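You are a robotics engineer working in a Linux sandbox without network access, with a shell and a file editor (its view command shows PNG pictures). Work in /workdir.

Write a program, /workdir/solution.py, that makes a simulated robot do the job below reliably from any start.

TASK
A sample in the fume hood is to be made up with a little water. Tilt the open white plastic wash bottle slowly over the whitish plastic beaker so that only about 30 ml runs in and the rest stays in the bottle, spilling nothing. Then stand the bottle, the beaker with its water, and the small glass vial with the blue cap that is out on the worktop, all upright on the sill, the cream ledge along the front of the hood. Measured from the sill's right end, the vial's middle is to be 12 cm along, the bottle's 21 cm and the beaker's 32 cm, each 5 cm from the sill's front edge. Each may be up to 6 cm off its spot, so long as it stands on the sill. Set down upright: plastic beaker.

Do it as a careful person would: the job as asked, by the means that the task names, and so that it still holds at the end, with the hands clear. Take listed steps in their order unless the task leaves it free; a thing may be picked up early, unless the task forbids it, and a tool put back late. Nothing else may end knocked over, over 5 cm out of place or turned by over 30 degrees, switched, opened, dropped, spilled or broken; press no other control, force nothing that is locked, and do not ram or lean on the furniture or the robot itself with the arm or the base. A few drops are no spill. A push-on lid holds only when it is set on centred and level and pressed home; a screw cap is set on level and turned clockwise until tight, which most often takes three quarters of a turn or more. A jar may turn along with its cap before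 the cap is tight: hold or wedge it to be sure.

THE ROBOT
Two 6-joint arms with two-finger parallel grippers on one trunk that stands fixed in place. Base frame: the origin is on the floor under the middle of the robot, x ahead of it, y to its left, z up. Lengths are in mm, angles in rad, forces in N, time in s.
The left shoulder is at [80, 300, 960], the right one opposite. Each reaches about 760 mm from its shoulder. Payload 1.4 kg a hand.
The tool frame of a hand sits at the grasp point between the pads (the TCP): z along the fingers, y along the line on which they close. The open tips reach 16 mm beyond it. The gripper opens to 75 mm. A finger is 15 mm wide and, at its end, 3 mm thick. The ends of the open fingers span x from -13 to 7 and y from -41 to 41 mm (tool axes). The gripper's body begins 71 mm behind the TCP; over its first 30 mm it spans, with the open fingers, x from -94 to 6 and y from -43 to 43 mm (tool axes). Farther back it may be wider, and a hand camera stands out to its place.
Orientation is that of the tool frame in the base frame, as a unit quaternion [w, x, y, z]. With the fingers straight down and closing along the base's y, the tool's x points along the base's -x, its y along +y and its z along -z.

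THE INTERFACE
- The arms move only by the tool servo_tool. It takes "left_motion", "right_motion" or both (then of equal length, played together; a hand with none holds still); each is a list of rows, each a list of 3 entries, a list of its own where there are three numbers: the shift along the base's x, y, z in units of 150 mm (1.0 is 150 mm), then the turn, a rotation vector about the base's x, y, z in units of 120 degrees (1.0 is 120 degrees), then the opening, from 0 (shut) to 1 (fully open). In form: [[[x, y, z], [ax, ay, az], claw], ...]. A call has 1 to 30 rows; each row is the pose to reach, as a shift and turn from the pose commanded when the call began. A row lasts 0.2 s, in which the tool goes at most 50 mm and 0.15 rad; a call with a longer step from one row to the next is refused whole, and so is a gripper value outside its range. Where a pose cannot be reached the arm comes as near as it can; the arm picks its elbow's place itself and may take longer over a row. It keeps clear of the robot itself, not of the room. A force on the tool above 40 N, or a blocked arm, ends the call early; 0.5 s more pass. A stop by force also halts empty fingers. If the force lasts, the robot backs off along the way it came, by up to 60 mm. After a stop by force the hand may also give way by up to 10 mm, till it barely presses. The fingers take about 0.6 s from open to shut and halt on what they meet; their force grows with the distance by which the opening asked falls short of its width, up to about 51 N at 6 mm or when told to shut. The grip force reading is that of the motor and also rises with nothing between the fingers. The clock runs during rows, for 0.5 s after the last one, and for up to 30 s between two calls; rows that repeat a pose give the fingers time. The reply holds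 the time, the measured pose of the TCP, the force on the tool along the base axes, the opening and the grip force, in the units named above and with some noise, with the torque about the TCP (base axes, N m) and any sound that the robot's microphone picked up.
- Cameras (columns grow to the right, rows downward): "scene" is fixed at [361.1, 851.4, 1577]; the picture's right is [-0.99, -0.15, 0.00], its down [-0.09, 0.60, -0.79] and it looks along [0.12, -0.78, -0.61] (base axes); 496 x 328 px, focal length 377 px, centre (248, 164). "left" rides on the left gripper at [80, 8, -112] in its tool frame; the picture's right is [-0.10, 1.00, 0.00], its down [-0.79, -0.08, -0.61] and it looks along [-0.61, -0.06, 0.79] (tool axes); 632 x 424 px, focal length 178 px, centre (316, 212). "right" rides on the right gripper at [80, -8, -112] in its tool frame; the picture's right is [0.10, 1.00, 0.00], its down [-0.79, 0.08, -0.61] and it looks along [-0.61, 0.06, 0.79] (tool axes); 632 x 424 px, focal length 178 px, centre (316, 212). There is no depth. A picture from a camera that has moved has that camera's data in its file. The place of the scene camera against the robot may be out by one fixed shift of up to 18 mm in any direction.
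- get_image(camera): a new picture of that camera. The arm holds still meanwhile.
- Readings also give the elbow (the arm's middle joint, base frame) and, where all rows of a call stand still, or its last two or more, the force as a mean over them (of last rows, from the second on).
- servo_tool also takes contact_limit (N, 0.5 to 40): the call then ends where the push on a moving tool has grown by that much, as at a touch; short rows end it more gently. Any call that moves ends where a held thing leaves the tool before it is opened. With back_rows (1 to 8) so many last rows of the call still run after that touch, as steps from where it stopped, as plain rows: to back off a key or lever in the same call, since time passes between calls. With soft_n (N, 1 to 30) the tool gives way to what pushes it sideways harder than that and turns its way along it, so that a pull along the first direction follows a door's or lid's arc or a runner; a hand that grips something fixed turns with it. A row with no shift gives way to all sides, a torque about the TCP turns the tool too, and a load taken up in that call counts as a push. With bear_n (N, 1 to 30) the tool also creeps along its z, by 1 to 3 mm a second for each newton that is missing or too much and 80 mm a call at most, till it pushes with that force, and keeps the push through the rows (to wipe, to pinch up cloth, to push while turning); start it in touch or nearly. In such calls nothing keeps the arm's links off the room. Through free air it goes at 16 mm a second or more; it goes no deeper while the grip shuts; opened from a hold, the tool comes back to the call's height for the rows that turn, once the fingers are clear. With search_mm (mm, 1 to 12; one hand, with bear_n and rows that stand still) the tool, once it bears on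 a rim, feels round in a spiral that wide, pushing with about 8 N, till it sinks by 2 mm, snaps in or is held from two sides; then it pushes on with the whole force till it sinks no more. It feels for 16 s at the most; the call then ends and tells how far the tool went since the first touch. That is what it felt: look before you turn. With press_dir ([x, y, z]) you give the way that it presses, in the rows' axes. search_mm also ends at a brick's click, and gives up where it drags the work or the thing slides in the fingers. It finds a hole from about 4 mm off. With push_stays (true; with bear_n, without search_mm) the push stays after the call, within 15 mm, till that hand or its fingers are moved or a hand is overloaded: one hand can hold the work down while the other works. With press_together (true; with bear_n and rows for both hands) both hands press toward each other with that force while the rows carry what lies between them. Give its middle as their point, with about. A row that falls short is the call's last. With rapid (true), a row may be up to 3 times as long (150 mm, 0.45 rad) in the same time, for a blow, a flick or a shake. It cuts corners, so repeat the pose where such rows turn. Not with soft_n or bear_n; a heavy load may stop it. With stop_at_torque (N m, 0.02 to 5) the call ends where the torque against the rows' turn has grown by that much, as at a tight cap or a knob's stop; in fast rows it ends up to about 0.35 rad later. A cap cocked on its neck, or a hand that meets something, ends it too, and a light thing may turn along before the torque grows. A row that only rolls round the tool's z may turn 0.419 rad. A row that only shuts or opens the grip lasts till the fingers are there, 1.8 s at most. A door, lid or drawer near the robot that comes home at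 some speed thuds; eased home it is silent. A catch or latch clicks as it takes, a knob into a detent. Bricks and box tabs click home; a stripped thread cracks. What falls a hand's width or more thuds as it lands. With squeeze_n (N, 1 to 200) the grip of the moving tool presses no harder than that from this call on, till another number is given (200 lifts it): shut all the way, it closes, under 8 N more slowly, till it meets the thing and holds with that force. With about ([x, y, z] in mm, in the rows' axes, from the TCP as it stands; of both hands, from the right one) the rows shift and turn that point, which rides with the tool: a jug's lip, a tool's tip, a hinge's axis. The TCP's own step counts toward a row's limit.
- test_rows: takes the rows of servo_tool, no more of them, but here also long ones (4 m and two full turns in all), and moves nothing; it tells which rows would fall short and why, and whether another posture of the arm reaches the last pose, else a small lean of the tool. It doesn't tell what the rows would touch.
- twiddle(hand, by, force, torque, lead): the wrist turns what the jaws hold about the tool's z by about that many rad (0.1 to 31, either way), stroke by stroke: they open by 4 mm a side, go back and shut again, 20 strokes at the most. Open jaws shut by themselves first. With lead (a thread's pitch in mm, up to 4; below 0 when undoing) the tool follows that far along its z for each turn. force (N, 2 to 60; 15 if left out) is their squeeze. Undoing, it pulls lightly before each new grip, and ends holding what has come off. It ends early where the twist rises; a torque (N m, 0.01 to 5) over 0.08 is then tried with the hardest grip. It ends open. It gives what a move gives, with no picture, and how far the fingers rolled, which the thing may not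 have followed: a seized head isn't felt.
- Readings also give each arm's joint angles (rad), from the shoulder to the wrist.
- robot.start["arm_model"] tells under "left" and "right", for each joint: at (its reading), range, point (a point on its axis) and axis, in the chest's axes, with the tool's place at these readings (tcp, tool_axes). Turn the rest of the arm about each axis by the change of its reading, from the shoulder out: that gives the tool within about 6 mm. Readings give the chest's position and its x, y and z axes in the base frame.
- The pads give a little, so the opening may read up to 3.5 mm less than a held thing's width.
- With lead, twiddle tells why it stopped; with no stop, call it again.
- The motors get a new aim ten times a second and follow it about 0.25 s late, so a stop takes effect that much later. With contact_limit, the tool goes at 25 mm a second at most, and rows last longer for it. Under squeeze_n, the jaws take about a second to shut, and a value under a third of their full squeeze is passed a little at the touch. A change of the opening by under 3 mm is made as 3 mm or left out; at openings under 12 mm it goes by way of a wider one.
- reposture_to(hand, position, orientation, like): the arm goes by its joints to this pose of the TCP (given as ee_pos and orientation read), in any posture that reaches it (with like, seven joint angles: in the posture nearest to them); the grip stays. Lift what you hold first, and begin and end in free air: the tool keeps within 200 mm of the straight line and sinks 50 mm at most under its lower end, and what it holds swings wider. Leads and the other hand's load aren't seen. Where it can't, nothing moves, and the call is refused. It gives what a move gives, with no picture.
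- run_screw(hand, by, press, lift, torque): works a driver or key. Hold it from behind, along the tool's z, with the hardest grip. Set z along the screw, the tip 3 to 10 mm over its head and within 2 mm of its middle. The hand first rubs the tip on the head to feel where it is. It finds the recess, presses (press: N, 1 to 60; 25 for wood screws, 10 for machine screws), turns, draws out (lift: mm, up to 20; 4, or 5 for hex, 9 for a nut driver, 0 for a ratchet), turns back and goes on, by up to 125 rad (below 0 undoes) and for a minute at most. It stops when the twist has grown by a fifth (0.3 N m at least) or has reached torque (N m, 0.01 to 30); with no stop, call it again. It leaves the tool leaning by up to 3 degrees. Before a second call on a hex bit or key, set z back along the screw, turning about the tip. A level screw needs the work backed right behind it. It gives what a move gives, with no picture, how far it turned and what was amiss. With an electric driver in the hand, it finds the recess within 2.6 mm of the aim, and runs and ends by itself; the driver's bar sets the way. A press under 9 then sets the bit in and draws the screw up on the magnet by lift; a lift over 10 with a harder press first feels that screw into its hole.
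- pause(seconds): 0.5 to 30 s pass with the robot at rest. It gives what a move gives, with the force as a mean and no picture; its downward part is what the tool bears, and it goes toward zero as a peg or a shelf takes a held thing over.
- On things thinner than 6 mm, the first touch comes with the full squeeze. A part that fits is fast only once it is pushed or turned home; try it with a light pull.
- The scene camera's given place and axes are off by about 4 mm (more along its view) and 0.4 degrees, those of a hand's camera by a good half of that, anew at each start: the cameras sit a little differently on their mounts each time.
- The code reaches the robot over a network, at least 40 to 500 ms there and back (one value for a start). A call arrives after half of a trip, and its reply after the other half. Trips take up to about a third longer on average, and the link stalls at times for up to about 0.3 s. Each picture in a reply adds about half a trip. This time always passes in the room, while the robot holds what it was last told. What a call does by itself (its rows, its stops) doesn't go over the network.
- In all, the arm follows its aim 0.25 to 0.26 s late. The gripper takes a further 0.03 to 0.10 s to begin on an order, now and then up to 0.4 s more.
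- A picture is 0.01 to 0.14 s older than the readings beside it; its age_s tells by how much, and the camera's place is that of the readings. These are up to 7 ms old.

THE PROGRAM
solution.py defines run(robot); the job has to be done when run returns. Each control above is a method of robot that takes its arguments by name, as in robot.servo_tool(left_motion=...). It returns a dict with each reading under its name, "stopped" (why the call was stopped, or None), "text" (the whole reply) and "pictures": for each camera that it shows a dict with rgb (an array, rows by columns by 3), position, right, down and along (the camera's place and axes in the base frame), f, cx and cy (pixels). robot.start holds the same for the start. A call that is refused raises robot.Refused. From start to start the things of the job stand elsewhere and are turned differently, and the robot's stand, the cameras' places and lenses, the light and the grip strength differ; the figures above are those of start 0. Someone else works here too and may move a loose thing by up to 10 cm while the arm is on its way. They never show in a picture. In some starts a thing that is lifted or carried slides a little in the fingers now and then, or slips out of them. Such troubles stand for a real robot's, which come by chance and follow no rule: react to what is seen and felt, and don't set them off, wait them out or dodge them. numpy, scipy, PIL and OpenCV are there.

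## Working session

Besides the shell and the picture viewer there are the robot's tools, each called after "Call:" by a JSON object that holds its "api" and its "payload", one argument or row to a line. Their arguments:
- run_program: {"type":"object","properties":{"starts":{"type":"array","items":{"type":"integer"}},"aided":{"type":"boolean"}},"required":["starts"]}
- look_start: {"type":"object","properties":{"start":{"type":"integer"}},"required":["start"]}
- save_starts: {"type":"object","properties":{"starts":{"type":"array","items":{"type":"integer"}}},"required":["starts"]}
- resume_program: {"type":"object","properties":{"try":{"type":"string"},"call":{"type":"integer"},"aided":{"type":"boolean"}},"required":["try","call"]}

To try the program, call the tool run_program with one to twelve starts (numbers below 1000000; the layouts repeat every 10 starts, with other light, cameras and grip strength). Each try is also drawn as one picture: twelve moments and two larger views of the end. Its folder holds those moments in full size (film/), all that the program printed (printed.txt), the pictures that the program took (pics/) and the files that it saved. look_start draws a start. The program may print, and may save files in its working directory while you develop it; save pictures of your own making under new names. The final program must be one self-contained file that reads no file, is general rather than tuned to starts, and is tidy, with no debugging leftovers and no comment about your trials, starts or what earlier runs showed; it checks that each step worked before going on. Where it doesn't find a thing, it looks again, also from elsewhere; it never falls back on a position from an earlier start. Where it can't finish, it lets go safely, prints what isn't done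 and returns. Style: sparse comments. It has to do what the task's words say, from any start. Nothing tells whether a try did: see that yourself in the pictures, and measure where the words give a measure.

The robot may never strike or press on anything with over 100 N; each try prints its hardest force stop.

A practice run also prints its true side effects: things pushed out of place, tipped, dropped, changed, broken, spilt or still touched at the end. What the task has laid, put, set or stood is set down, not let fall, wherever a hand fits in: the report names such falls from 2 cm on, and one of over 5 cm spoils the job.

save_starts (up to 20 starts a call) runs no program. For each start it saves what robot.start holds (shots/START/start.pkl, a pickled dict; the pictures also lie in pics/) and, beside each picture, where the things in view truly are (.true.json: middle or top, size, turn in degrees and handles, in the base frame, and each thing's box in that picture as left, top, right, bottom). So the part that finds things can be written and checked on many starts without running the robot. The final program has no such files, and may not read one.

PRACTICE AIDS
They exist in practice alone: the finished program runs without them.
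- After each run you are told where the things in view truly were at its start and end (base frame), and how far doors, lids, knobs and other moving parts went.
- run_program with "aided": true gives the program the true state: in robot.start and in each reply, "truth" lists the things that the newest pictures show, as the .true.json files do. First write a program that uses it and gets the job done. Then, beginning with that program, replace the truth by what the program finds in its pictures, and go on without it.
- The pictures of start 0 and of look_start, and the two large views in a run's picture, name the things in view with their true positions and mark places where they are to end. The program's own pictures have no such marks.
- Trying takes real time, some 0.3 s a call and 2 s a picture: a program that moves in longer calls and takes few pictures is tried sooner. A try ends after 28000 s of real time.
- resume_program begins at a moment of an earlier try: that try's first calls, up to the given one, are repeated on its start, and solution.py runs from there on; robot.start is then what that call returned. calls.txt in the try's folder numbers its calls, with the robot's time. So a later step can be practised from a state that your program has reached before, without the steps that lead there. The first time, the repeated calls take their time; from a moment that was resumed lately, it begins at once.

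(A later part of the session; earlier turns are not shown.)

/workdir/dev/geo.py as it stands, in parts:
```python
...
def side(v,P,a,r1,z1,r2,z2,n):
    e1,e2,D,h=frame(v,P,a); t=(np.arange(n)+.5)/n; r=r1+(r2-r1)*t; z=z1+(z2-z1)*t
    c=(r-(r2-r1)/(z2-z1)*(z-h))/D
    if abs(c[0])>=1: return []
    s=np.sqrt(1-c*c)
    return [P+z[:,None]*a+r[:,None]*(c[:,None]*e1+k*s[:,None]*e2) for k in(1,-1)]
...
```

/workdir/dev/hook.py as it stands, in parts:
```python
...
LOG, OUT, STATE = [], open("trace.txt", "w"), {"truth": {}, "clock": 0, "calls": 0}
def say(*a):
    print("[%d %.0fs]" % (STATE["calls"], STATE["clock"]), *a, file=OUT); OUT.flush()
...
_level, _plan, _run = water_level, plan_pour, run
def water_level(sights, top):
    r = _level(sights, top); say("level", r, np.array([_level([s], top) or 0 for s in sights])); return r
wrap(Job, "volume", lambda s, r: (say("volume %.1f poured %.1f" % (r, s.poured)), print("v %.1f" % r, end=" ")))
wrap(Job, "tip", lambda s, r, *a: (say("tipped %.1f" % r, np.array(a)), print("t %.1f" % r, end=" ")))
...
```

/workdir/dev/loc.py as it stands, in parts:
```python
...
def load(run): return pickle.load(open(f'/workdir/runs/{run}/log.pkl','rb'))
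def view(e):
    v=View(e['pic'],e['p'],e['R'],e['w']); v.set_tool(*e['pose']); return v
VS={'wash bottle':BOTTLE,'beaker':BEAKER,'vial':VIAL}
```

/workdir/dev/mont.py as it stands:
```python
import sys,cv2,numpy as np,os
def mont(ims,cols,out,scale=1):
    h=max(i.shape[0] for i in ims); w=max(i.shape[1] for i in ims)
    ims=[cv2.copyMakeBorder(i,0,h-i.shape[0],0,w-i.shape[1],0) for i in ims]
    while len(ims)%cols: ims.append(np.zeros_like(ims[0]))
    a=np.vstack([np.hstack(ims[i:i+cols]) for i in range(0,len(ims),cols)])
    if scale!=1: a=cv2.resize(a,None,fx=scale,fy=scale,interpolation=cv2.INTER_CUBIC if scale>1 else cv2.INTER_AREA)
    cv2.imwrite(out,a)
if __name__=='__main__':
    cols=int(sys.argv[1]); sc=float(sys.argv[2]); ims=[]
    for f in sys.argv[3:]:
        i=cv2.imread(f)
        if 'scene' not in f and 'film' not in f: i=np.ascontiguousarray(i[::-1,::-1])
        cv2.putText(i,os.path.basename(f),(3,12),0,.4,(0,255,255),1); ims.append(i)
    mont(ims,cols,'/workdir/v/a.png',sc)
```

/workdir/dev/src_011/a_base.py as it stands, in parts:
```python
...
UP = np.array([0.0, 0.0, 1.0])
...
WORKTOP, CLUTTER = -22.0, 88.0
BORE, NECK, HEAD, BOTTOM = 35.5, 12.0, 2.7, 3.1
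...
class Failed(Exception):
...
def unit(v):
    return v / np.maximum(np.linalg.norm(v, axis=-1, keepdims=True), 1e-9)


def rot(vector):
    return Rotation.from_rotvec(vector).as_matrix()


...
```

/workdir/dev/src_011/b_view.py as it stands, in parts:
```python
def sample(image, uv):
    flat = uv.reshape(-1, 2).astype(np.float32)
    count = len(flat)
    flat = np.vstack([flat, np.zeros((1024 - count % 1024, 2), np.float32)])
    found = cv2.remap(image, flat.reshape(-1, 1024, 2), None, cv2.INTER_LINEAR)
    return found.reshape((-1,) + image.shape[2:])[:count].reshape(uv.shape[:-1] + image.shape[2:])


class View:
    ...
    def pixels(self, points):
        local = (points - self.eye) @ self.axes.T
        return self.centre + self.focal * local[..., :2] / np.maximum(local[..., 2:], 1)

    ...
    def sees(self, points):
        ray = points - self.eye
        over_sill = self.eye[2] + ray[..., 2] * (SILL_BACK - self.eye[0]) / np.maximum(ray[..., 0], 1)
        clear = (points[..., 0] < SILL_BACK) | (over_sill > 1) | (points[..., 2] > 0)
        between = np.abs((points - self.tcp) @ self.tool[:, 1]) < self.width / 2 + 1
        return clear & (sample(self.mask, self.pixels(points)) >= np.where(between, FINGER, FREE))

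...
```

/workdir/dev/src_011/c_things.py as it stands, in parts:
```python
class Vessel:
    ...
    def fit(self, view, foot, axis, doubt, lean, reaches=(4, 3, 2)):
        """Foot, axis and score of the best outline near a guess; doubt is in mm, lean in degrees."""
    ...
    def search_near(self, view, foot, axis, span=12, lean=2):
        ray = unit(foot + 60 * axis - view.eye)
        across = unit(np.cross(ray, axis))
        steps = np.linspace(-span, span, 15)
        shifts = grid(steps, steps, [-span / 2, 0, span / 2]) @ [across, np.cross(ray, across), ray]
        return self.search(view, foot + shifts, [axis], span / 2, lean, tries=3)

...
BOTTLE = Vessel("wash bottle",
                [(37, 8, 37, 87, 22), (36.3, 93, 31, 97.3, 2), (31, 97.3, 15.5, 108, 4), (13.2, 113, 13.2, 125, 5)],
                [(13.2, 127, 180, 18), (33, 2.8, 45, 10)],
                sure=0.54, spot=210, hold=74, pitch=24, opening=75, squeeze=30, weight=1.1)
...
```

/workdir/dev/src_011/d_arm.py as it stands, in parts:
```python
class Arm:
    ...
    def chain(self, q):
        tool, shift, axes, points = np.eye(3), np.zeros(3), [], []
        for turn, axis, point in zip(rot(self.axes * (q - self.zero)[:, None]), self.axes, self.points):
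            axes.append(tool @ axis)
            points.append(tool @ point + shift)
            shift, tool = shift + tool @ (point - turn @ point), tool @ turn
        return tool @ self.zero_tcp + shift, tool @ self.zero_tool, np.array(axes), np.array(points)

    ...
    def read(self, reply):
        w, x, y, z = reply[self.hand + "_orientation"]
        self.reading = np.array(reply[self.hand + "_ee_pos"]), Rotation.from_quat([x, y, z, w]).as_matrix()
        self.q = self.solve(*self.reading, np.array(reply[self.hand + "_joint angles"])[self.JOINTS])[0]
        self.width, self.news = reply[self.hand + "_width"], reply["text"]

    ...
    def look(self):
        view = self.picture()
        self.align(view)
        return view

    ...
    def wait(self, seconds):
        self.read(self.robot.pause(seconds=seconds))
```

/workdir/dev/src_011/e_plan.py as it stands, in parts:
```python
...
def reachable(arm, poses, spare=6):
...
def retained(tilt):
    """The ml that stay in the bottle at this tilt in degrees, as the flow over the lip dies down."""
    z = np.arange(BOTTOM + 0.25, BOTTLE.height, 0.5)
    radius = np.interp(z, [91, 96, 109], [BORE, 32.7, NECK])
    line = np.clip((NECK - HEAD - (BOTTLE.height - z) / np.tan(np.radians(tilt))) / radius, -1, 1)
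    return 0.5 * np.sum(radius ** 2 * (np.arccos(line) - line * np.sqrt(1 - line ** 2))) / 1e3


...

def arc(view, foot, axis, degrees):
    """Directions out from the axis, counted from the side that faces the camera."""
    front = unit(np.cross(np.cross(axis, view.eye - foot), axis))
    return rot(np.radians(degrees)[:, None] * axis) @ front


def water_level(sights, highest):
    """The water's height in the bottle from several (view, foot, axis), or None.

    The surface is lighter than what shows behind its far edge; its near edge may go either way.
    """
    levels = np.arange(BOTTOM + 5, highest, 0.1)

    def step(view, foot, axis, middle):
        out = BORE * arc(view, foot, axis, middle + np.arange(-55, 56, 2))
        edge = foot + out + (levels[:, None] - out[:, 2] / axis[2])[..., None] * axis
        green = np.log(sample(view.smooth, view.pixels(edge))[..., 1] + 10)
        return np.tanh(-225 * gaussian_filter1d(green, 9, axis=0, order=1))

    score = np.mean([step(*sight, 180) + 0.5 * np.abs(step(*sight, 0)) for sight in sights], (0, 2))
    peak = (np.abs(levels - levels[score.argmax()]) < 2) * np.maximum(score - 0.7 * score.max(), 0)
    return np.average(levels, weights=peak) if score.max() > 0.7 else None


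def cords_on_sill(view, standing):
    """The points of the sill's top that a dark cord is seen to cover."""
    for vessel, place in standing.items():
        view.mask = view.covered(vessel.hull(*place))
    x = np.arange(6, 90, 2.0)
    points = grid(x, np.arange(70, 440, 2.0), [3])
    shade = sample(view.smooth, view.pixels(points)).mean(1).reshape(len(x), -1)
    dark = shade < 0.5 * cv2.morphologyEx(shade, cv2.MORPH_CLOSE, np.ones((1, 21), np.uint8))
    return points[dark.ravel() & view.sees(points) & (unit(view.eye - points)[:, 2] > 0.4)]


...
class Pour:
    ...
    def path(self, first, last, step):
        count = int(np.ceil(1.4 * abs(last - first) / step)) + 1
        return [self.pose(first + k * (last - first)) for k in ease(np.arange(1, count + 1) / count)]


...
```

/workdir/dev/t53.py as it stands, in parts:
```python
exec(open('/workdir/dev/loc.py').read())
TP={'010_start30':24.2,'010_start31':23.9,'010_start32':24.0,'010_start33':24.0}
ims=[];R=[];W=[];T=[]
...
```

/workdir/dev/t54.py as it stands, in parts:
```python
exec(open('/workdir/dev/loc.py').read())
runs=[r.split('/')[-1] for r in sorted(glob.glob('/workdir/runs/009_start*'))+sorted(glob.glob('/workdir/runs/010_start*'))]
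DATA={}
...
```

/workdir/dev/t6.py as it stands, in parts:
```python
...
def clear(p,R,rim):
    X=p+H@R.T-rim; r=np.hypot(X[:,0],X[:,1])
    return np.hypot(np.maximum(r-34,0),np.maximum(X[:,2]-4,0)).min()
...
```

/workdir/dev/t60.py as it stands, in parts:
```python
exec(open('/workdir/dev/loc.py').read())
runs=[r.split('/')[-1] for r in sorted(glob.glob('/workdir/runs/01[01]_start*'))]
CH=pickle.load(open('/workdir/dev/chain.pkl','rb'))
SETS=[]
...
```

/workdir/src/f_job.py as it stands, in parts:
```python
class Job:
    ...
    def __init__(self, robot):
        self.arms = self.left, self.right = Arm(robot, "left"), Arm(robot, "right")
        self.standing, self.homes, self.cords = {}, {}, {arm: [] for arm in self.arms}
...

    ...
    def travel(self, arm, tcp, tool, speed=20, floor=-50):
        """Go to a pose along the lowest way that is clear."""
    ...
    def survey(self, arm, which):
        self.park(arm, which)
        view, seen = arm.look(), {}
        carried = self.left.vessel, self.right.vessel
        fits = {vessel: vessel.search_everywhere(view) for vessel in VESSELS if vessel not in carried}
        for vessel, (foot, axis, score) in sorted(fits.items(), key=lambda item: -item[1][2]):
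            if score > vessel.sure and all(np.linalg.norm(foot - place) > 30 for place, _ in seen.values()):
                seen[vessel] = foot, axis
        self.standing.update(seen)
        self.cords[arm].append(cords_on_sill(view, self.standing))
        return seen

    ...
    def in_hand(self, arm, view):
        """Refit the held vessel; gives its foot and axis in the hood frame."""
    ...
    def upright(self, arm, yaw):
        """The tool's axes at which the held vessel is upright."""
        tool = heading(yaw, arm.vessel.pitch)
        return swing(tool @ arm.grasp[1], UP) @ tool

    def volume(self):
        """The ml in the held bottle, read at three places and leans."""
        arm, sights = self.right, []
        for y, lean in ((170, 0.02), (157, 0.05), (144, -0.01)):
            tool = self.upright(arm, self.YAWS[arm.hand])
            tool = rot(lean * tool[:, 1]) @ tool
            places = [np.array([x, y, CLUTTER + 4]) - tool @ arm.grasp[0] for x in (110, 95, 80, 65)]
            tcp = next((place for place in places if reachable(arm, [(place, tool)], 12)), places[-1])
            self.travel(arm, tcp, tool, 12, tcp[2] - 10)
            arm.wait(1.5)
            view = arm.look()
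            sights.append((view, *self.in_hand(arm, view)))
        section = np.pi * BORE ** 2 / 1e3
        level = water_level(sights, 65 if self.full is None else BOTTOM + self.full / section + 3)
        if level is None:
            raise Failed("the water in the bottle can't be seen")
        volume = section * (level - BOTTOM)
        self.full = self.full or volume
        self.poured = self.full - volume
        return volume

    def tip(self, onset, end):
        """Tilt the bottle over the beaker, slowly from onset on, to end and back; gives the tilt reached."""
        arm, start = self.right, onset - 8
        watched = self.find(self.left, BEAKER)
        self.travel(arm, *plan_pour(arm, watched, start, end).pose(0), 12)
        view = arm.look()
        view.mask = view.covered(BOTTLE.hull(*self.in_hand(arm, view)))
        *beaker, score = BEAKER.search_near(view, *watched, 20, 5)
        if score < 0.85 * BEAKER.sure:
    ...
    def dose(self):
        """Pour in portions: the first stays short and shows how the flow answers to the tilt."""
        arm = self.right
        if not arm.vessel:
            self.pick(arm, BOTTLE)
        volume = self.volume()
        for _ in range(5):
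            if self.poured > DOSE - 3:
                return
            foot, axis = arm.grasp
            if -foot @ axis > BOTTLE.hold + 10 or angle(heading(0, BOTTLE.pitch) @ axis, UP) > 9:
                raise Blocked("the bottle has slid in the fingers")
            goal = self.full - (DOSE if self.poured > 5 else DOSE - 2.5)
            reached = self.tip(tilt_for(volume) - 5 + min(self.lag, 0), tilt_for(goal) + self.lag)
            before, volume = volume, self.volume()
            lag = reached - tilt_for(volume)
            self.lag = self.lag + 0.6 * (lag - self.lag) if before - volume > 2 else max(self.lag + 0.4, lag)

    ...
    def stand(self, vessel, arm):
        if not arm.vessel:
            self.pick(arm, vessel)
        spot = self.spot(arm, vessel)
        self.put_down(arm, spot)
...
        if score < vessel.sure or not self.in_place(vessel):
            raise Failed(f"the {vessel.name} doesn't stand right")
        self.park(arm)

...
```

View /workdir/v/a.png

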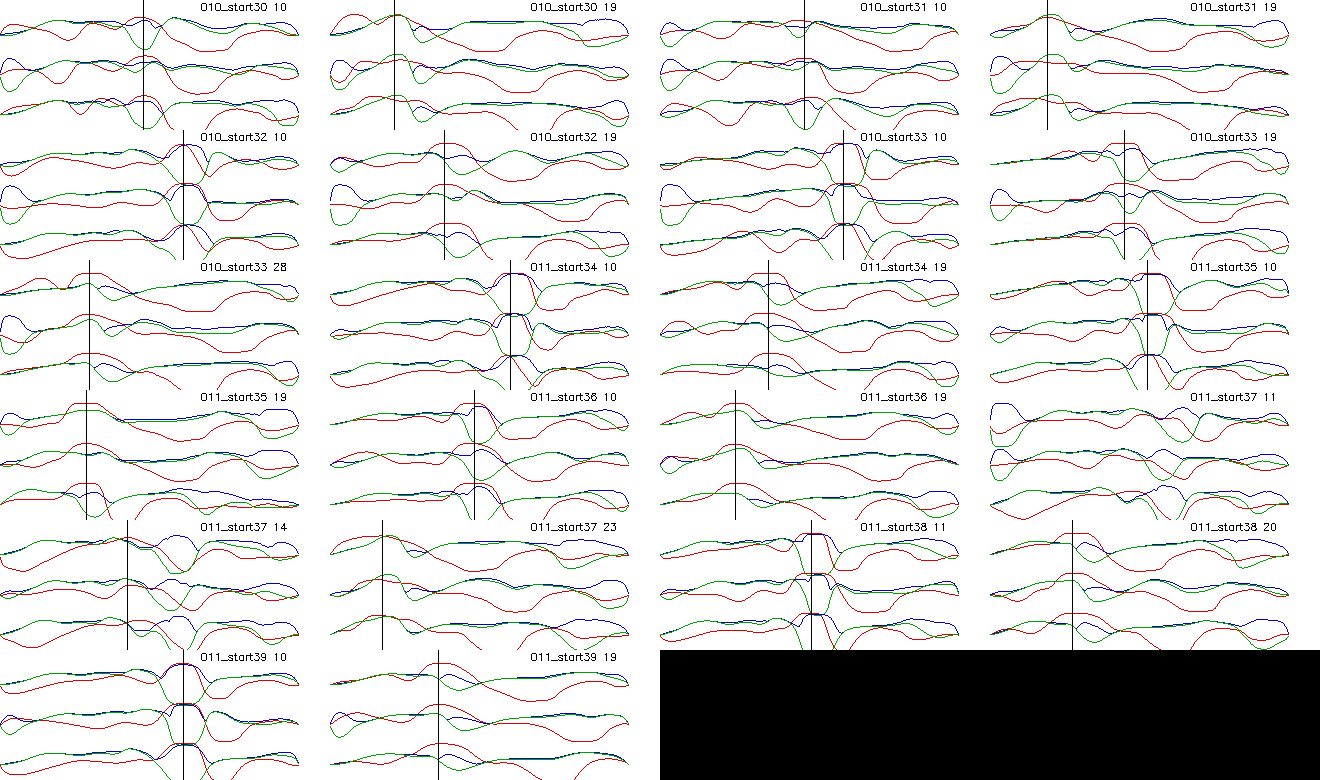

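```bash
cd /workdir
cat > dev/t61.py <<'EOF'
exec(open('/workdir/dev/loc.py').read())
runs=[r.split('/')[-1] for r in sorted(glob.glob('/workdir/runs/009_start*')+glob.glob('/workdir/runs/01[01]_start*'))]
CH=pickle.load(open('/workdir/dev/chain.pkl','rb'))
levels=np.arange(BOTTOM+1,45,0.1); ANG=np.arange(-180,180,2)
def unwrap(view,foot,axis):
    out=BORE*arc(view,foot,axis,ANG)
    edge=foot+out+(levels[:,None]-out[:,2]/axis[2])[...,None]*axis
    return sample(view.smooth,view.pixels(edge)), view.sees(edge)
OUT=[]
for r in runs:
    L=load(r); S=[]; P=[]
    for i,e in enumerate(L):
        if i>31: break
        f=[f for f in e['fits'] if f[0]=='wash bottle']
        if not f or e['cam']!='right': continue
        f=CH[r][i][:2] if r in CH and i in CH[r] else f[0][1:3]
        if e['tag']=='pick' and e['w']>74.5:
            v=view(e); foot,axis,_=BOTTLE.fit(v,f[0]+60*(f[1]-UP),UP,3,0.01,(3,2)); P.append(unwrap(v,foot,axis))
        elif 'pick' in e['tag'] and e['w']<74: P.append(unwrap(view(e),*f))
        if 'volume' in e['tag']:
            S.append(unwrap(view(e),*f))
            if len(S)==3: OUT.append((r,i,S,P)); S=[]; P=[]
pickle.dump(OUT,open('/workdir/dev/unwrap.pkl','wb'))
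ims=[]
for r,i,S,P in OUT:
    if (r,i) in (('011_start37',11),('011_start37',23),('010_start30',10),('011_start36',19)):
        for im,seen in (P[-3:] or S)+S:
            im=np.ascontiguousarray(np.roll(im,45,1)[:330][::-1,:,::-1].clip(0,255).astype(np.uint8)); im=cv2.resize(im,(250,230))
            cv2.putText(im,'%s %d'%(r[4:],i),(3,12),0,.4,(0,255,255)); ims.append(im)
mont(ims,6,'/workdir/v/a.png')
print([(r[9:],i,len(P)) for r,i,S,P in OUT])
EOF
python3 dev/t61.py
```

```text
[('20', 10, 5), ('20', 17, 0), ('20', 24, 0), ('20', 31, 0), ('21', 10, 5), ('21', 17, 0), ('21', 20, 0), ('22', 10, 5), ('22', 17, 0), ('24', 10, 5), ('24', 17, 0), ('24', 24, 0), ('30', 10, 5), ('30', 19, 0), ('31', 10, 5), ('31', 19, 0), ('32', 10, 5), ('32', 19, 0), ('33', 10, 5), ('33', 19, 0), ('33', 28, 0), ('34', 10, 5), ('34', 19, 0), ('35', 10, 5), ('35', 19, 0), ('36', 10, 5), ('36', 19, 0), ('37', 11, 6), ('37', 14, 0), ('37', 23, 0), ('38', 11, 6), ('38', 20, 0), ('39', 10, 5), ('39', 19, 0)]
```

View /workdir/v/a.png

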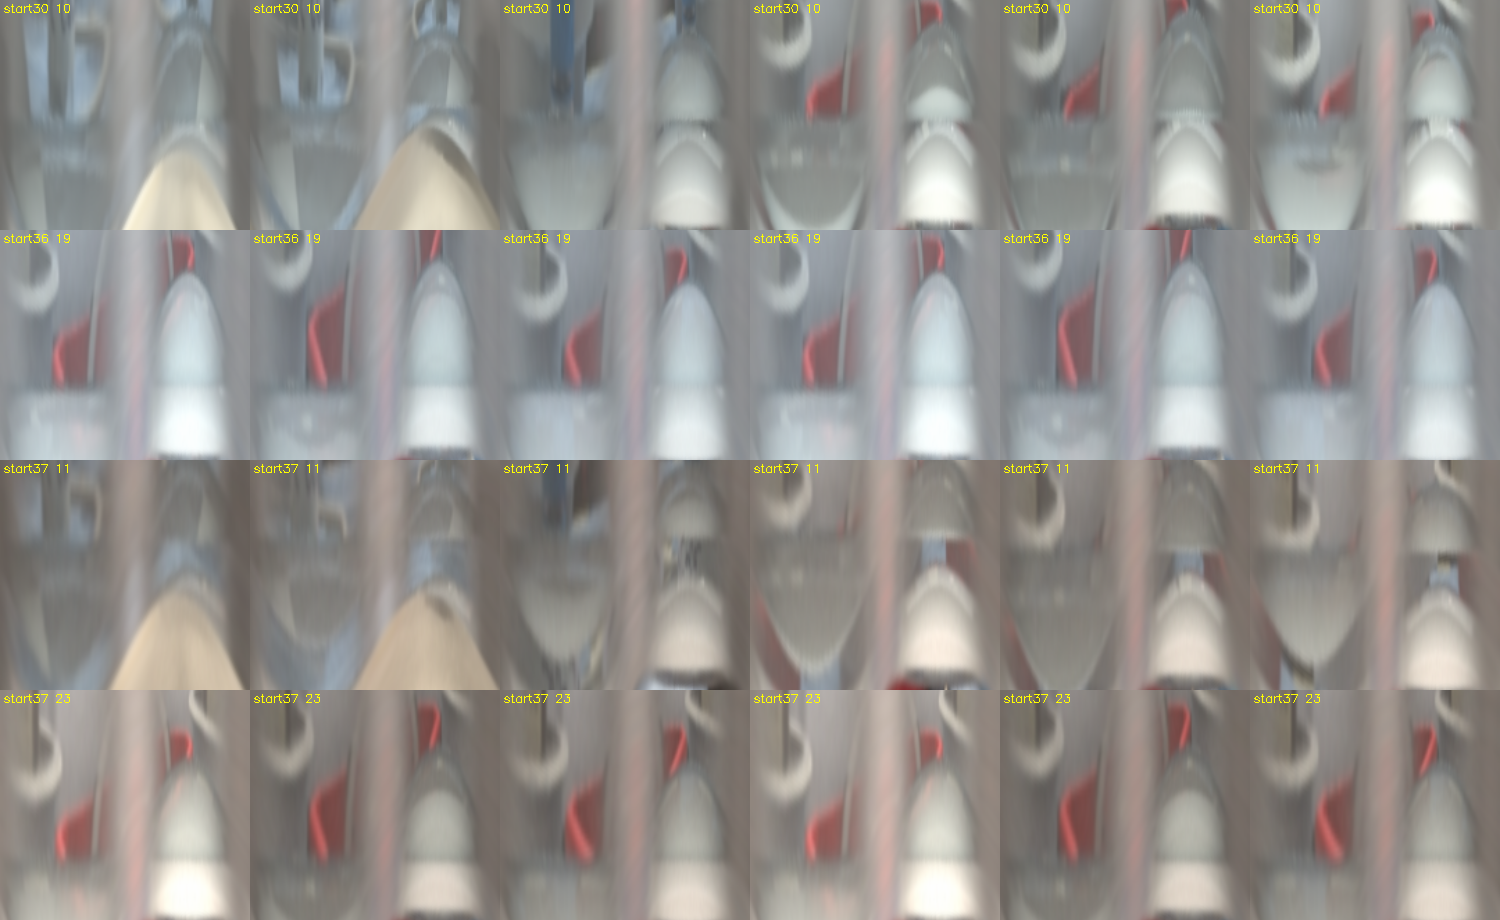

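```bash
cd /workdir; cat > dev/t62.py <<'EOF'
import pickle,numpy as np,cv2,sys
sys.path.insert(0,'/workdir/dev')
from mont import mont
from scipy.ndimage import gaussian_filter1d as g1, gaussian_filter as gf
OUT=pickle.load(open('/workdir/dev/unwrap.pkl','rb'))
levels=np.arange(4.1,45,0.1); ANG=np.arange(-180,180,2)
def prof(im,sz=6,sa=3,eps=.015,k=4,near=55,far=55,hp=25,pw=1):
    L=np.log(im+10)
    gz=10*gf(L,(sz,sa,0),order=(1,0,0),mode=('nearest','wrap','nearest'))
    ga=gf(L,(sz,sa,0),order=(0,1,0),mode=('nearest','wrap','nearest'))/1.24
    zz,aa=(gz**2).mean(2),k*(ga**2).mean(2)
    s=zz/(zz+aa+eps**2)
    N=s[:,np.abs(ANG)<=near].mean(1); F=s[:,np.abs(ANG)>=180-far].mean(1)
    if hp: N,F=N-g1(N,hp),F-g1(F,hp)
    return N,F
def pick(score):
    score=np.where(levels>8,score,-9)
    b=score.argmax(); other=score[np.abs(levels-levels[b])>2].max()
    peak=(np.abs(levels-levels[b])<2)*np.maximum(score-.6*score[b],0)
    return np.average(levels,weights=peak),score[b],other
def ev(show=False,**k):
    res=[];ims=[]
    for r,i,S,P in OUT:
        p=np.array([prof(s[0],**k) for s in S]); sc=p.sum(1).mean(0)
        l,b,o=pick(sc); ind=[pick(q.sum(0))[0] for q in p]
        res.append((l,b,o,np.ptp(ind)))
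        if show:
            im=np.full((100,330,3),255,np.uint8)
            for y,c in ((p[:,0].mean(0),(200,0,0)),(p[:,1].mean(0),(0,0,220)),(sc,(0,0,0))): cv2.polylines(im,[np.c_[np.arange(len(levels)),75-y*100].astype(np.int32)],False,c)
            cv2.putText(im,'%s %d %.1f'%(r[4:],i,l),(200,10),0,.35,(0,0,0)); ims.append(im)
    res=np.array(res)
    if show: mont(ims,4,'/workdir/v/a.png'); print(res[:,0].round(1))
    return res
if __name__=='__main__':
    base=ev(True)
    for k in [{},dict(sz=4),dict(sz=8),dict(sa=1.5),dict(sa=5),dict(eps=.007),dict(eps=.03),dict(k=1),dict(k=16),dict(k=50),dict(near=70,far=70),dict(near=45,far=80),dict(hp=15),dict(hp=40)]:
        r=ev(**k); q=r[:,2]/r[:,1]; print(k,'ratio mean %.2f max %.2f  minpeak %.2f diff %.1f ptp %.1f %.1f'%(q.mean(),q.max(),r[:,1].min(),np.abs(r[:,0]-base[:,0]).max(),np.median(r[:,3]),r[:,3].max()))
EOF
python3 dev/t62.py
```

```text
[23.7 16.9 17.  15.9 25.2 21.6 21.2 24.  16.1 25.7 20.8 17.2 20.4 13.
 20.7 12.2 24.7 17.3 24.6 20.1 15.  24.5 17.1 22.2 15.2 20.9 14.1 24.4
 24.1 11.8 21.6 14.5 24.5 17.1]
{} ratio mean 0.47 max 0.85  minpeak 0.23 diff 0.0 ptp 0.5 11.4
{'sz': 4} ratio mean 0.44 max 0.85  minpeak 0.21 diff 0.3 ptp 0.5 11.2
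{'sz': 8} ratio mean 0.48 max 0.94  minpeak 0.23 diff 0.6 ptp 0.4 10.7
{'sa': 1.5} ratio mean 0.43 max 0.85  minpeak 0.23 diff 0.3 ptp 0.4 11.2
{'sa': 5} ratio mean 0.53 max 0.97  minpeak 0.22 diff 0.2 ptp 0.5 11.4
{'eps': 0.007} ratio mean 0.50 max 0.85  minpeak 0.20 diff 0.2 ptp 0.4 8.6
{'eps': 0.03} ratio mean 0.38 max 0.76  minpeak 0.22 diff 0.3 ptp 0.4 3.6
{'k': 1} ratio mean 0.52 max 0.89  minpeak 0.23 diff 0.3 ptp 0.6 11.4
{'k': 16} ratio mean 0.40 max 0.83  minpeak 0.21 diff 0.3 ptp 0.4 10.8
{'k': 50} ratio mean 0.34 max 0.79  minpeak 0.19 diff 0.5 ptp 0.3 10.8
{'near': 70, 'far': 70} ratio mean 0.43 max 0.87  minpeak 0.20 diff 0.3 ptp 0.4 8.3
{'near': 45, 'far': 80} ratio mean 0.55 max 0.89  minpeak 0.20 diff 0.7 ptp 0.5 11.3
{'hp': 15} ratio mean 0.52 max 0.93  minpeak 0.18 diff 0.6 ptp 0.8 12.1
{'hp': 40} ratio mean 0.47 max 0.91  minpeak 0.29 diff 0.3 ptp 0.4 10.8
```

View /workdir/v/a.png

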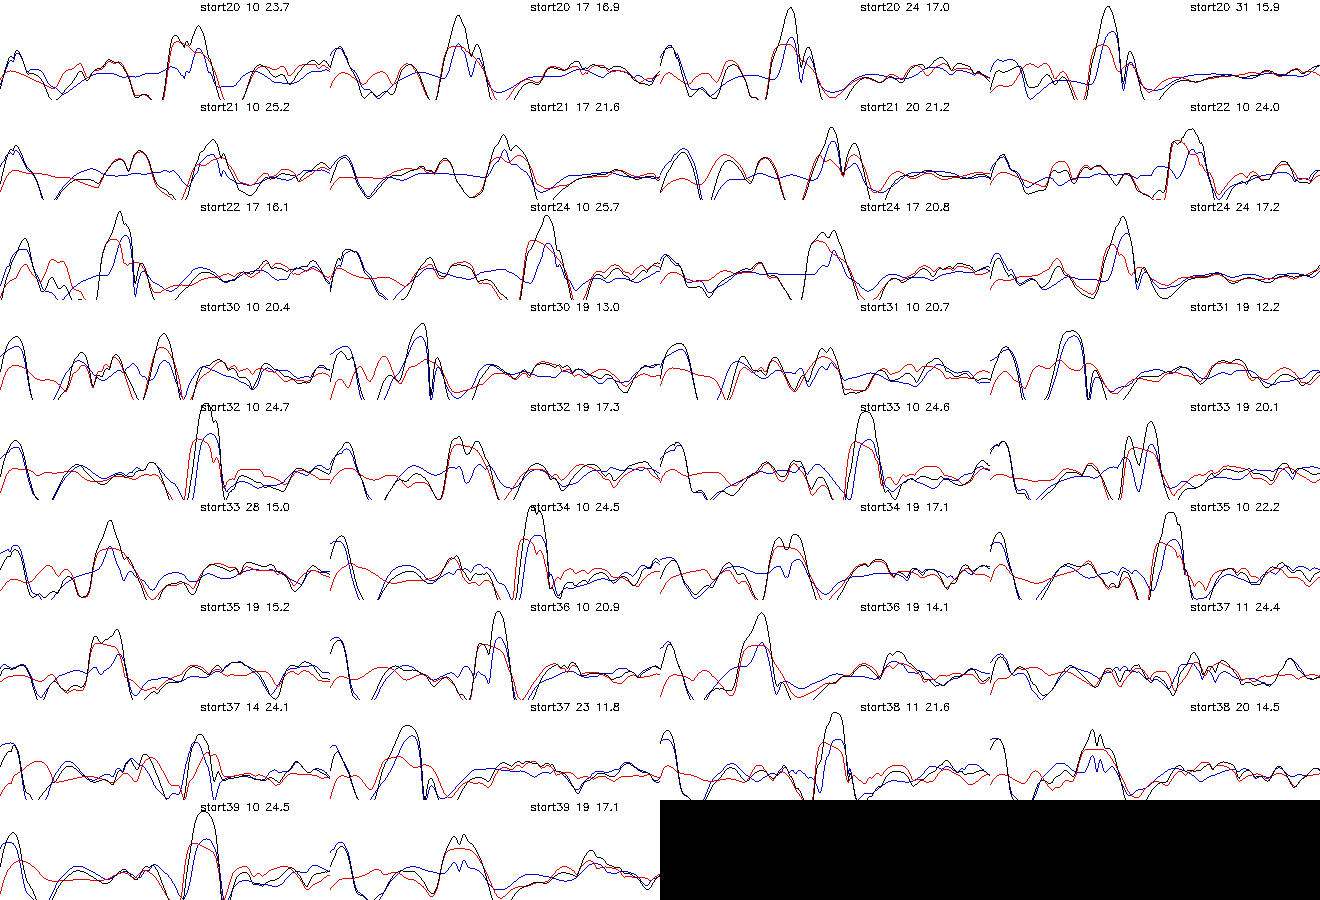

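```bash
cd /workdir; cat > dev/t63.py <<'EOF'
__name__='x'
exec(open('/workdir/dev/t62.py').read())
def prof(im,sz=4,sa=1.5,eps=.03,k=40,near=65,far=65,hp=25,t=6,ta=1):
    L=np.log(im+10); m=('nearest','wrap','nearest')
    gz=10*gf(L,(sz,sa,0),order=(1,0,0),mode=m); ga=gf(L,(sz,sa,0),order=(0,1,0),mode=m)/1.24
    zz,aa=(gf((g**2).mean(2),(t,ta)) for g in (gz,ga))
    s=zz/(zz+k*aa+eps**2)
    N=s[:,np.abs(ANG)<=near].mean(1); F=s[:,np.abs(ANG)>=180-far].mean(1)
    if hp: N,F=N-g1(N,hp),F-g1(F,hp)
    return N,F
def pick(score):
    score=np.where(levels>8,score,-9)
    b=score.argmax(); other=score[np.abs(levels-levels[b])>2.5].max()
    peak=(np.abs(levels-levels[b])<2)*np.maximum(score-.6*score[b],0)
    return np.average(levels,weights=peak),score[b],other
base=ev(True)
for k in [{},dict(t=0),dict(t=10),dict(ta=0),dict(ta=3),dict(sz=2),dict(sz=6),dict(sa=.8),dict(sa=3),dict(eps=.015),dict(eps=.06),dict(k=10),dict(k=150),dict(near=50,far=50),dict(near=80,far=80),dict(hp=15),dict(hp=40)]:
    r=ev(**k); q=r[:,2]/r[:,1]; print(k,'ratio mean %.2f max'%q.mean(),np.sort(q)[-3:].round(2),' minpeak %.2f diff %.1f ptp %.2f %.1f'%(r[:,1].min(),np.abs(r[:,0]-base[:,0]).max(),np.median(r[:,3]),r[:,3].max()))
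for (r,i,S,P),b in zip(OUT,base):
    if P: print(r,'%.1f %.2f |'%(b[0],b[2]/b[1]),*['%.1f(%.1f)'%(x[0],x[2]/x[1]) for x in (pick(np.sum(prof(s[0]),0)) for s in P)],'| %.1f %.2f %.2f'%pick(np.mean([np.sum(prof(s[0]),0) for s in P[-3:]+S],0)))
EOF
python3 dev/t63.py
```

```text
[22.8 16.9 16.9 15.8 25.1 21.6 21.4 23.8 16.  25.4 20.3 17.2 20.2 13.1
 20.5 12.3 24.8 17.4 24.7 19.4 15.1 24.6 16.6 22.1 14.6 20.5 13.8 24.5
 24.1 11.8 21.4 14.6 24.4 16.9]
{} ratio mean 0.24 max [0.51 0.57 0.81]  minpeak 0.16 diff 0.0 ptp 0.21 13.5
{'t': 0} ratio mean 0.26 max [0.61 0.62 0.82]  minpeak 0.21 diff 0.5 ptp 0.30 2.9
{'t': 10} ratio mean 0.26 max [0.59 0.64 0.87]  minpeak 0.09 diff 0.4 ptp 0.23 15.2
{'ta': 0} ratio mean 0.24 max [0.49 0.57 0.75]  minpeak 0.16 diff 0.0 ptp 0.20 13.5
{'ta': 3} ratio mean 0.24 max [0.52 0.55 0.95]  minpeak 0.15 diff 0.1 ptp 0.21 15.0
{'sz': 2} ratio mean 0.23 max [0.44 0.56 0.73]  minpeak 0.17 diff 0.2 ptp 0.18 13.5
{'sz': 6} ratio mean 0.25 max [0.58 0.58 0.92]  minpeak 0.14 diff 0.2 ptp 0.23 13.5
{'sa': 0.8} ratio mean 0.24 max [0.6  0.71 0.98]  minpeak 0.13 diff 0.2 ptp 0.24 13.5
{'sa': 3} ratio mean 0.24 max [0.43 0.55 0.65]  minpeak 0.18 diff 0.2 ptp 0.24 13.5
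{'eps': 0.015} ratio mean 0.26 max [0.58 0.6  0.94]  minpeak 0.15 diff 0.1 ptp 0.22 15.4
{'eps': 0.06} ratio mean 0.21 max [0.39 0.45 0.57]  minpeak 0.13 diff 0.2 ptp 0.23 2.6
{'k': 10} ratio mean 0.26 max [0.51 0.62 0.69]  minpeak 0.19 diff 0.2 ptp 0.21 2.4
{'k': 150} ratio mean 0.22 max [0.54 0.55 0.87]  minpeak 0.11 diff 0.3 ptp 0.30 15.1
{'near': 50, 'far': 50} ratio mean 0.23 max [0.44 0.48 0.71]  minpeak 0.18 diff 0.1 ptp 0.21 13.7
{'near': 80, 'far': 80} ratio mean 0.23 max [0.54 0.55 0.77]  minpeak 0.15 diff 0.1 ptp 0.21 13.5
{'hp': 15} ratio mean 0.25 max [0.54 0.56 0.87]  minpeak 0.11 diff 0.2 ptp 0.30 13.5
{'hp': 40} ratio mean 0.25 max [0.56 0.6  0.84]  minpeak 0.18 diff 0.1 ptp 0.21 15.2
009_start20 22.8 0.21 | 19.7(0.4) 20.5(0.4) 21.1(0.8) 23.8(0.9) 23.3(0.3) | 22.9 0.29 0.12
009_start21 25.1 0.57 | 24.9(0.3) 25.0(0.4) 25.6(0.4) 25.3(0.5) 24.4(0.4) | 25.1 0.30 0.12
009_start22 23.8 0.16 | 20.9(0.4) 21.9(0.4) 23.2(0.4) 25.0(0.3) 23.9(0.2) | 23.9 0.46 0.08
009_start24 25.4 0.13 | 23.0(0.4) 24.0(0.4) 24.8(0.3) 25.4(0.3) 25.5(0.1) | 25.3 0.53 0.06
010_start30 20.2 0.51 | 14.2(1.0) 19.4(0.8) 33.7(0.9) 21.8(1.0) 20.2(0.8) | 20.1 0.18 0.15
010_start31 20.5 0.81 | 19.9(0.4) 20.3(0.3) 20.6(0.6) 21.8(0.9) 20.4(0.6) | 20.6 0.15 0.10
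010_start32 24.8 0.08 | 22.5(0.4) 24.2(0.4) 25.0(0.2) 26.3(0.2) 24.8(0.2) | 25.0 0.52 0.06
010_start33 24.7 0.14 | 21.8(0.7) 23.1(0.6) 23.9(0.5) 31.0(0.9) 24.7(0.2) | 24.7 0.43 0.05
011_start34 24.6 0.18 | 23.5(0.8) 24.5(0.5) 24.6(0.3) 25.1(0.3) 24.4(0.2) | 24.6 0.56 0.07
011_start35 22.1 0.10 | 19.2(0.5) 20.3(0.5) 21.6(0.5) 22.5(0.3) 22.1(0.1) | 22.1 0.50 0.06
011_start36 20.5 0.11 | 17.9(0.4) 18.8(0.5) 19.2(0.5) 21.1(0.3) 20.3(0.2) | 20.4 0.45 0.04
011_start37 24.5 0.21 | 23.6(0.9) 25.6(0.8) 25.0(0.6) 25.3(0.6) 19.7(0.8) 25.9(0.7) | 25.4 0.15 0.05
011_start38 21.4 0.13 | 19.2(0.3) 20.2(0.3) 20.2(0.4) 20.9(0.4) 22.0(0.2) 21.5(0.2) | 21.5 0.56 0.08
011_start39 24.4 0.10 | 22.3(0.5) 22.1(0.4) 22.2(0.3) 25.7(0.2) 24.5(0.2) | 24.6 0.43 0.06
```

```bash
cd /workdir; python3 - <<'EOF'
def sub(p,a,b):
    s=open(p).read(); assert s.count(a)==1,(p,a,s.count(a)); open(p,'w').write(s.replace(a,b))
E='/workdir/src/e_plan.py'; F='/workdir/src/f_job.py'; A='/workdir/src/a_base.py'
s=open(E).read()
sub(E,s[s.index("def arc("):s.index("def cords_on_sill")],'''def water_level(sights, highest):
    """The water's height in the bottle from several (view, foot, axis), and how clearly it beats any other.

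    With the wall unrolled, the water line is the one edge that runs level on both the near and the far side.
    """
    levels, score = np.arange(BOTTOM + 1, highest + 8, 0.1), 0
    for view, foot, axis in sights:
        front = unit(np.cross(np.cross(axis, view.eye - foot), axis))
        near = BORE * rot(np.radians(np.arange(-56, 57, 2))[:, None] * axis) @ front
        for out in (near, -near):
            line = foot + out + (levels[:, None] - out[:, 2] / axis[2])[..., None] * axis
            wall = np.log(sample(view.smooth, view.pixels(line)) + 10)
            up, along = (gaussian_filter((gaussian_filter(wall, (2, 3, 0), order) ** 2).mean(2), (6, 1))
                         for order in ((1, 0, 0), (0, 1, 0)))
            score = score + (up / (up + 0.15 * along + 2.5e-5)).mean(1) / len(sights)
    score = (score - gaussian_filter(score, 25)) * (levels > BOTTOM + 5) * (levels < highest)
    apart = np.abs(levels - levels[score.argmax()])
    peak = (apart < 2) * np.maximum(score - 0.6 * score.max(), 1e-9)
    return np.average(levels, weights=peak), score.max() / (score[apart > 2.5].max() + 0.02)


''')
sub(A,"import gaussian_filter1d","import gaussian_filter")
s=open(F).read()
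sub(F,s[s.index("    def volume("):s.index("    def tip(")],'''    def volume(self):
        """The ml in the held bottle, read against one background after another till the water line is clear."""
        arm, sights, section = self.right, [], np.pi * BORE ** 2 / 1e3
        for station in (None, (150, 0.02), (163, 0.07), (176, 0.12), (190, 0.05), (170, 0.16), (150, 0.1), (135, 0)):
            if station:
                tool = self.upright(arm, self.YAWS[arm.hand])
                tool = rot(station[1] * tool[:, 1]) @ tool
                places = [np.array([x, station[0], CLUTTER + 4]) - tool @ arm.grasp[0] for x in (110, 95, 80, 65, 50)]
                tcp = next((place for place in places if reachable(arm, [(place, tool)], 12)), places[-1])
                self.travel(arm, tcp, tool, 12, tcp[2] - 10)
            arm.wait(1.5)
            view = arm.look()
            sights.append((view, *self.in_hand(arm, view)))
            level, margin = water_level(sights, BOTTOM + self.most / section)
            if len(sights) > 3 and margin > 2:
                break
        if margin < 1.2:
            raise Failed("the water in the bottle can't be seen")
        volume = section * (level - BOTTOM)
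        self.full = self.full or volume
        self.poured, self.most = self.full - volume, volume + 10
        return volume

''')
sub(F,"self.full, self.poured, self.lag = None, 0.0, 0.0","self.full, self.most, self.poured, self.lag = None, 240.0, 0.0, 0.0")
sub(F,"            before, volume = volume, self.volume()\n","            self.most = min(self.most, retained(reached) + 12)\n            before, volume = volume, self.volume()\n")
sub(F,'''all(np.linalg.norm(foot - place) > 30 for place, _ in seen.values()):
''','''all(np.linalg.norm(foot - place) > vessel.radius + other.radius - 18
                                           for other, (place, _) in seen.items()):
''')
sub(F,'''        *self.standing[vessel], score = vessel.search_near(arm.look(), spot, UP, 14, min(vessel.lean, 2))
''','''        foot, _, score = vessel.search_near(arm.look(), spot, UP, 14, 1)
        self.standing[vessel] = foot, UP
''')
sub(F,"doesn't stand right","isn't seen on its spot")
H='/workdir/dev/hook.py'
sub(H,'''say("level", r, np.array([_level([s], top) or 0 for s in sights])); return r''','''say("level %.1f margin %.1f | last %.1f %.1f" % (*r, *_level(sights[-1:], top))); STATE["m"] = (len(sights), r[1]); return r''')
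sub(H,'''print("v %.1f" % r, end=" ")''','''print("v %.1f (%d, %.1f)" % (r, *STATE["m"]), end=" ")''')
EOF
cat > dev/t64.py <<'EOF'
exec(open('/workdir/dev/loc.py').read())
import time
runs=[r.split('/')[-1] for r in sorted(glob.glob('/workdir/runs/009_start*')+glob.glob('/workdir/runs/01[01]_start*'))]
CH=pickle.load(open('/workdir/dev/chain.pkl','rb'))
for r in runs:
    L=load(r); S=[]; s=''; n=0
    for i,e in enumerate(L[:32]):
        f=[f for f in e['fits'] if f[0]=='wash bottle']
        if not f or e['cam']!='right': continue
        f=CH[r][i][:2] if r in CH and i in CH[r] else f[0][1:3]
        if 'pick' in e['tag'] and e['w']<74 and not s: S=[(view(e),*f)]
        if 'volume' in e['tag']:
            S.append((view(e),*f)); n+=1
            if n%3==0: t=time.time(); s+=' | %.1f m%.1f'%water_level(S,64); S=[]
    print(r,s,'%.2fs'%(time.time()-t))
EOF
python3 dev/t64.py; grep -h "tipped" runs/011_start3*/trace.txt
```

```text
009_start20  | 23.3 m3.2 | 17.1 m6.0 | 17.1 m4.5 | 16.0 m5.9 0.09s
009_start21  | 25.0 m2.0 | 21.6 m2.5 | 21.5 m2.7 0.10s
009_start22  | 24.0 m3.6 | 16.3 m3.9 0.09s
009_start24  | 25.5 m3.5 | 20.6 m5.1 | 17.4 m3.2 0.09s
010_start30  | 20.2 m1.7 | 13.2 m3.6 0.08s
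010_start31  | 20.5 m1.4 | 12.5 m2.6 0.18s
010_start32  | 24.9 m4.1 | 17.6 m3.2 0.14s
010_start33  | 24.7 m4.1 | 19.6 m5.3 | 15.3 m4.3 0.09s
011_start34  | 24.6 m3.8 | 16.8 m4.9 0.09s
011_start35  | 22.1 m4.5 | 14.8 m3.7 0.09s
011_start36  | 20.5 m3.1 | 14.0 m3.1 0.16s
011_start37  | 25.0 m1.6 | 24.1 m3.0 | 12.0 m2.7 0.09s
011_start38  | 21.5 m3.3 | 14.7 m5.9 0.10s
011_start39  | 24.5 m4.2 | 17.1 m3.0 0.10s
[50 113s] tipped 99.1 [90.4 99. ]
[50 117s] tipped 100.3 [ 91.5 100.3]
[50 123s] tipped 101.1 [ 92.2 101.1]
[63 154s] tipped 102.2 [ 93.1 102.3]
[52 119s] tipped 100.7 [ 91.8 100.7]
[50 116s] tipped 98.9 [90.2 98.8]
```

```bash
cd /workdir; sed -i 's/DOSE if self.poured > 5 else DOSE - 2.5/DOSE if self.poured > 5 else DOSE - 1/' src/f_job.py; sh dev/build.sh dev/hook.py; python3 -c "import solution"; grep -n "Pour in portions" -A3 src/f_job.py
```

```text
1039 solution.py
213:        """Pour in portions: the first stays short and shows how the flow answers to the tilt."""
214-        arm = self.right
215-        if not arm.vessel:
216-            self.pick(arm, BOTTLE)
```

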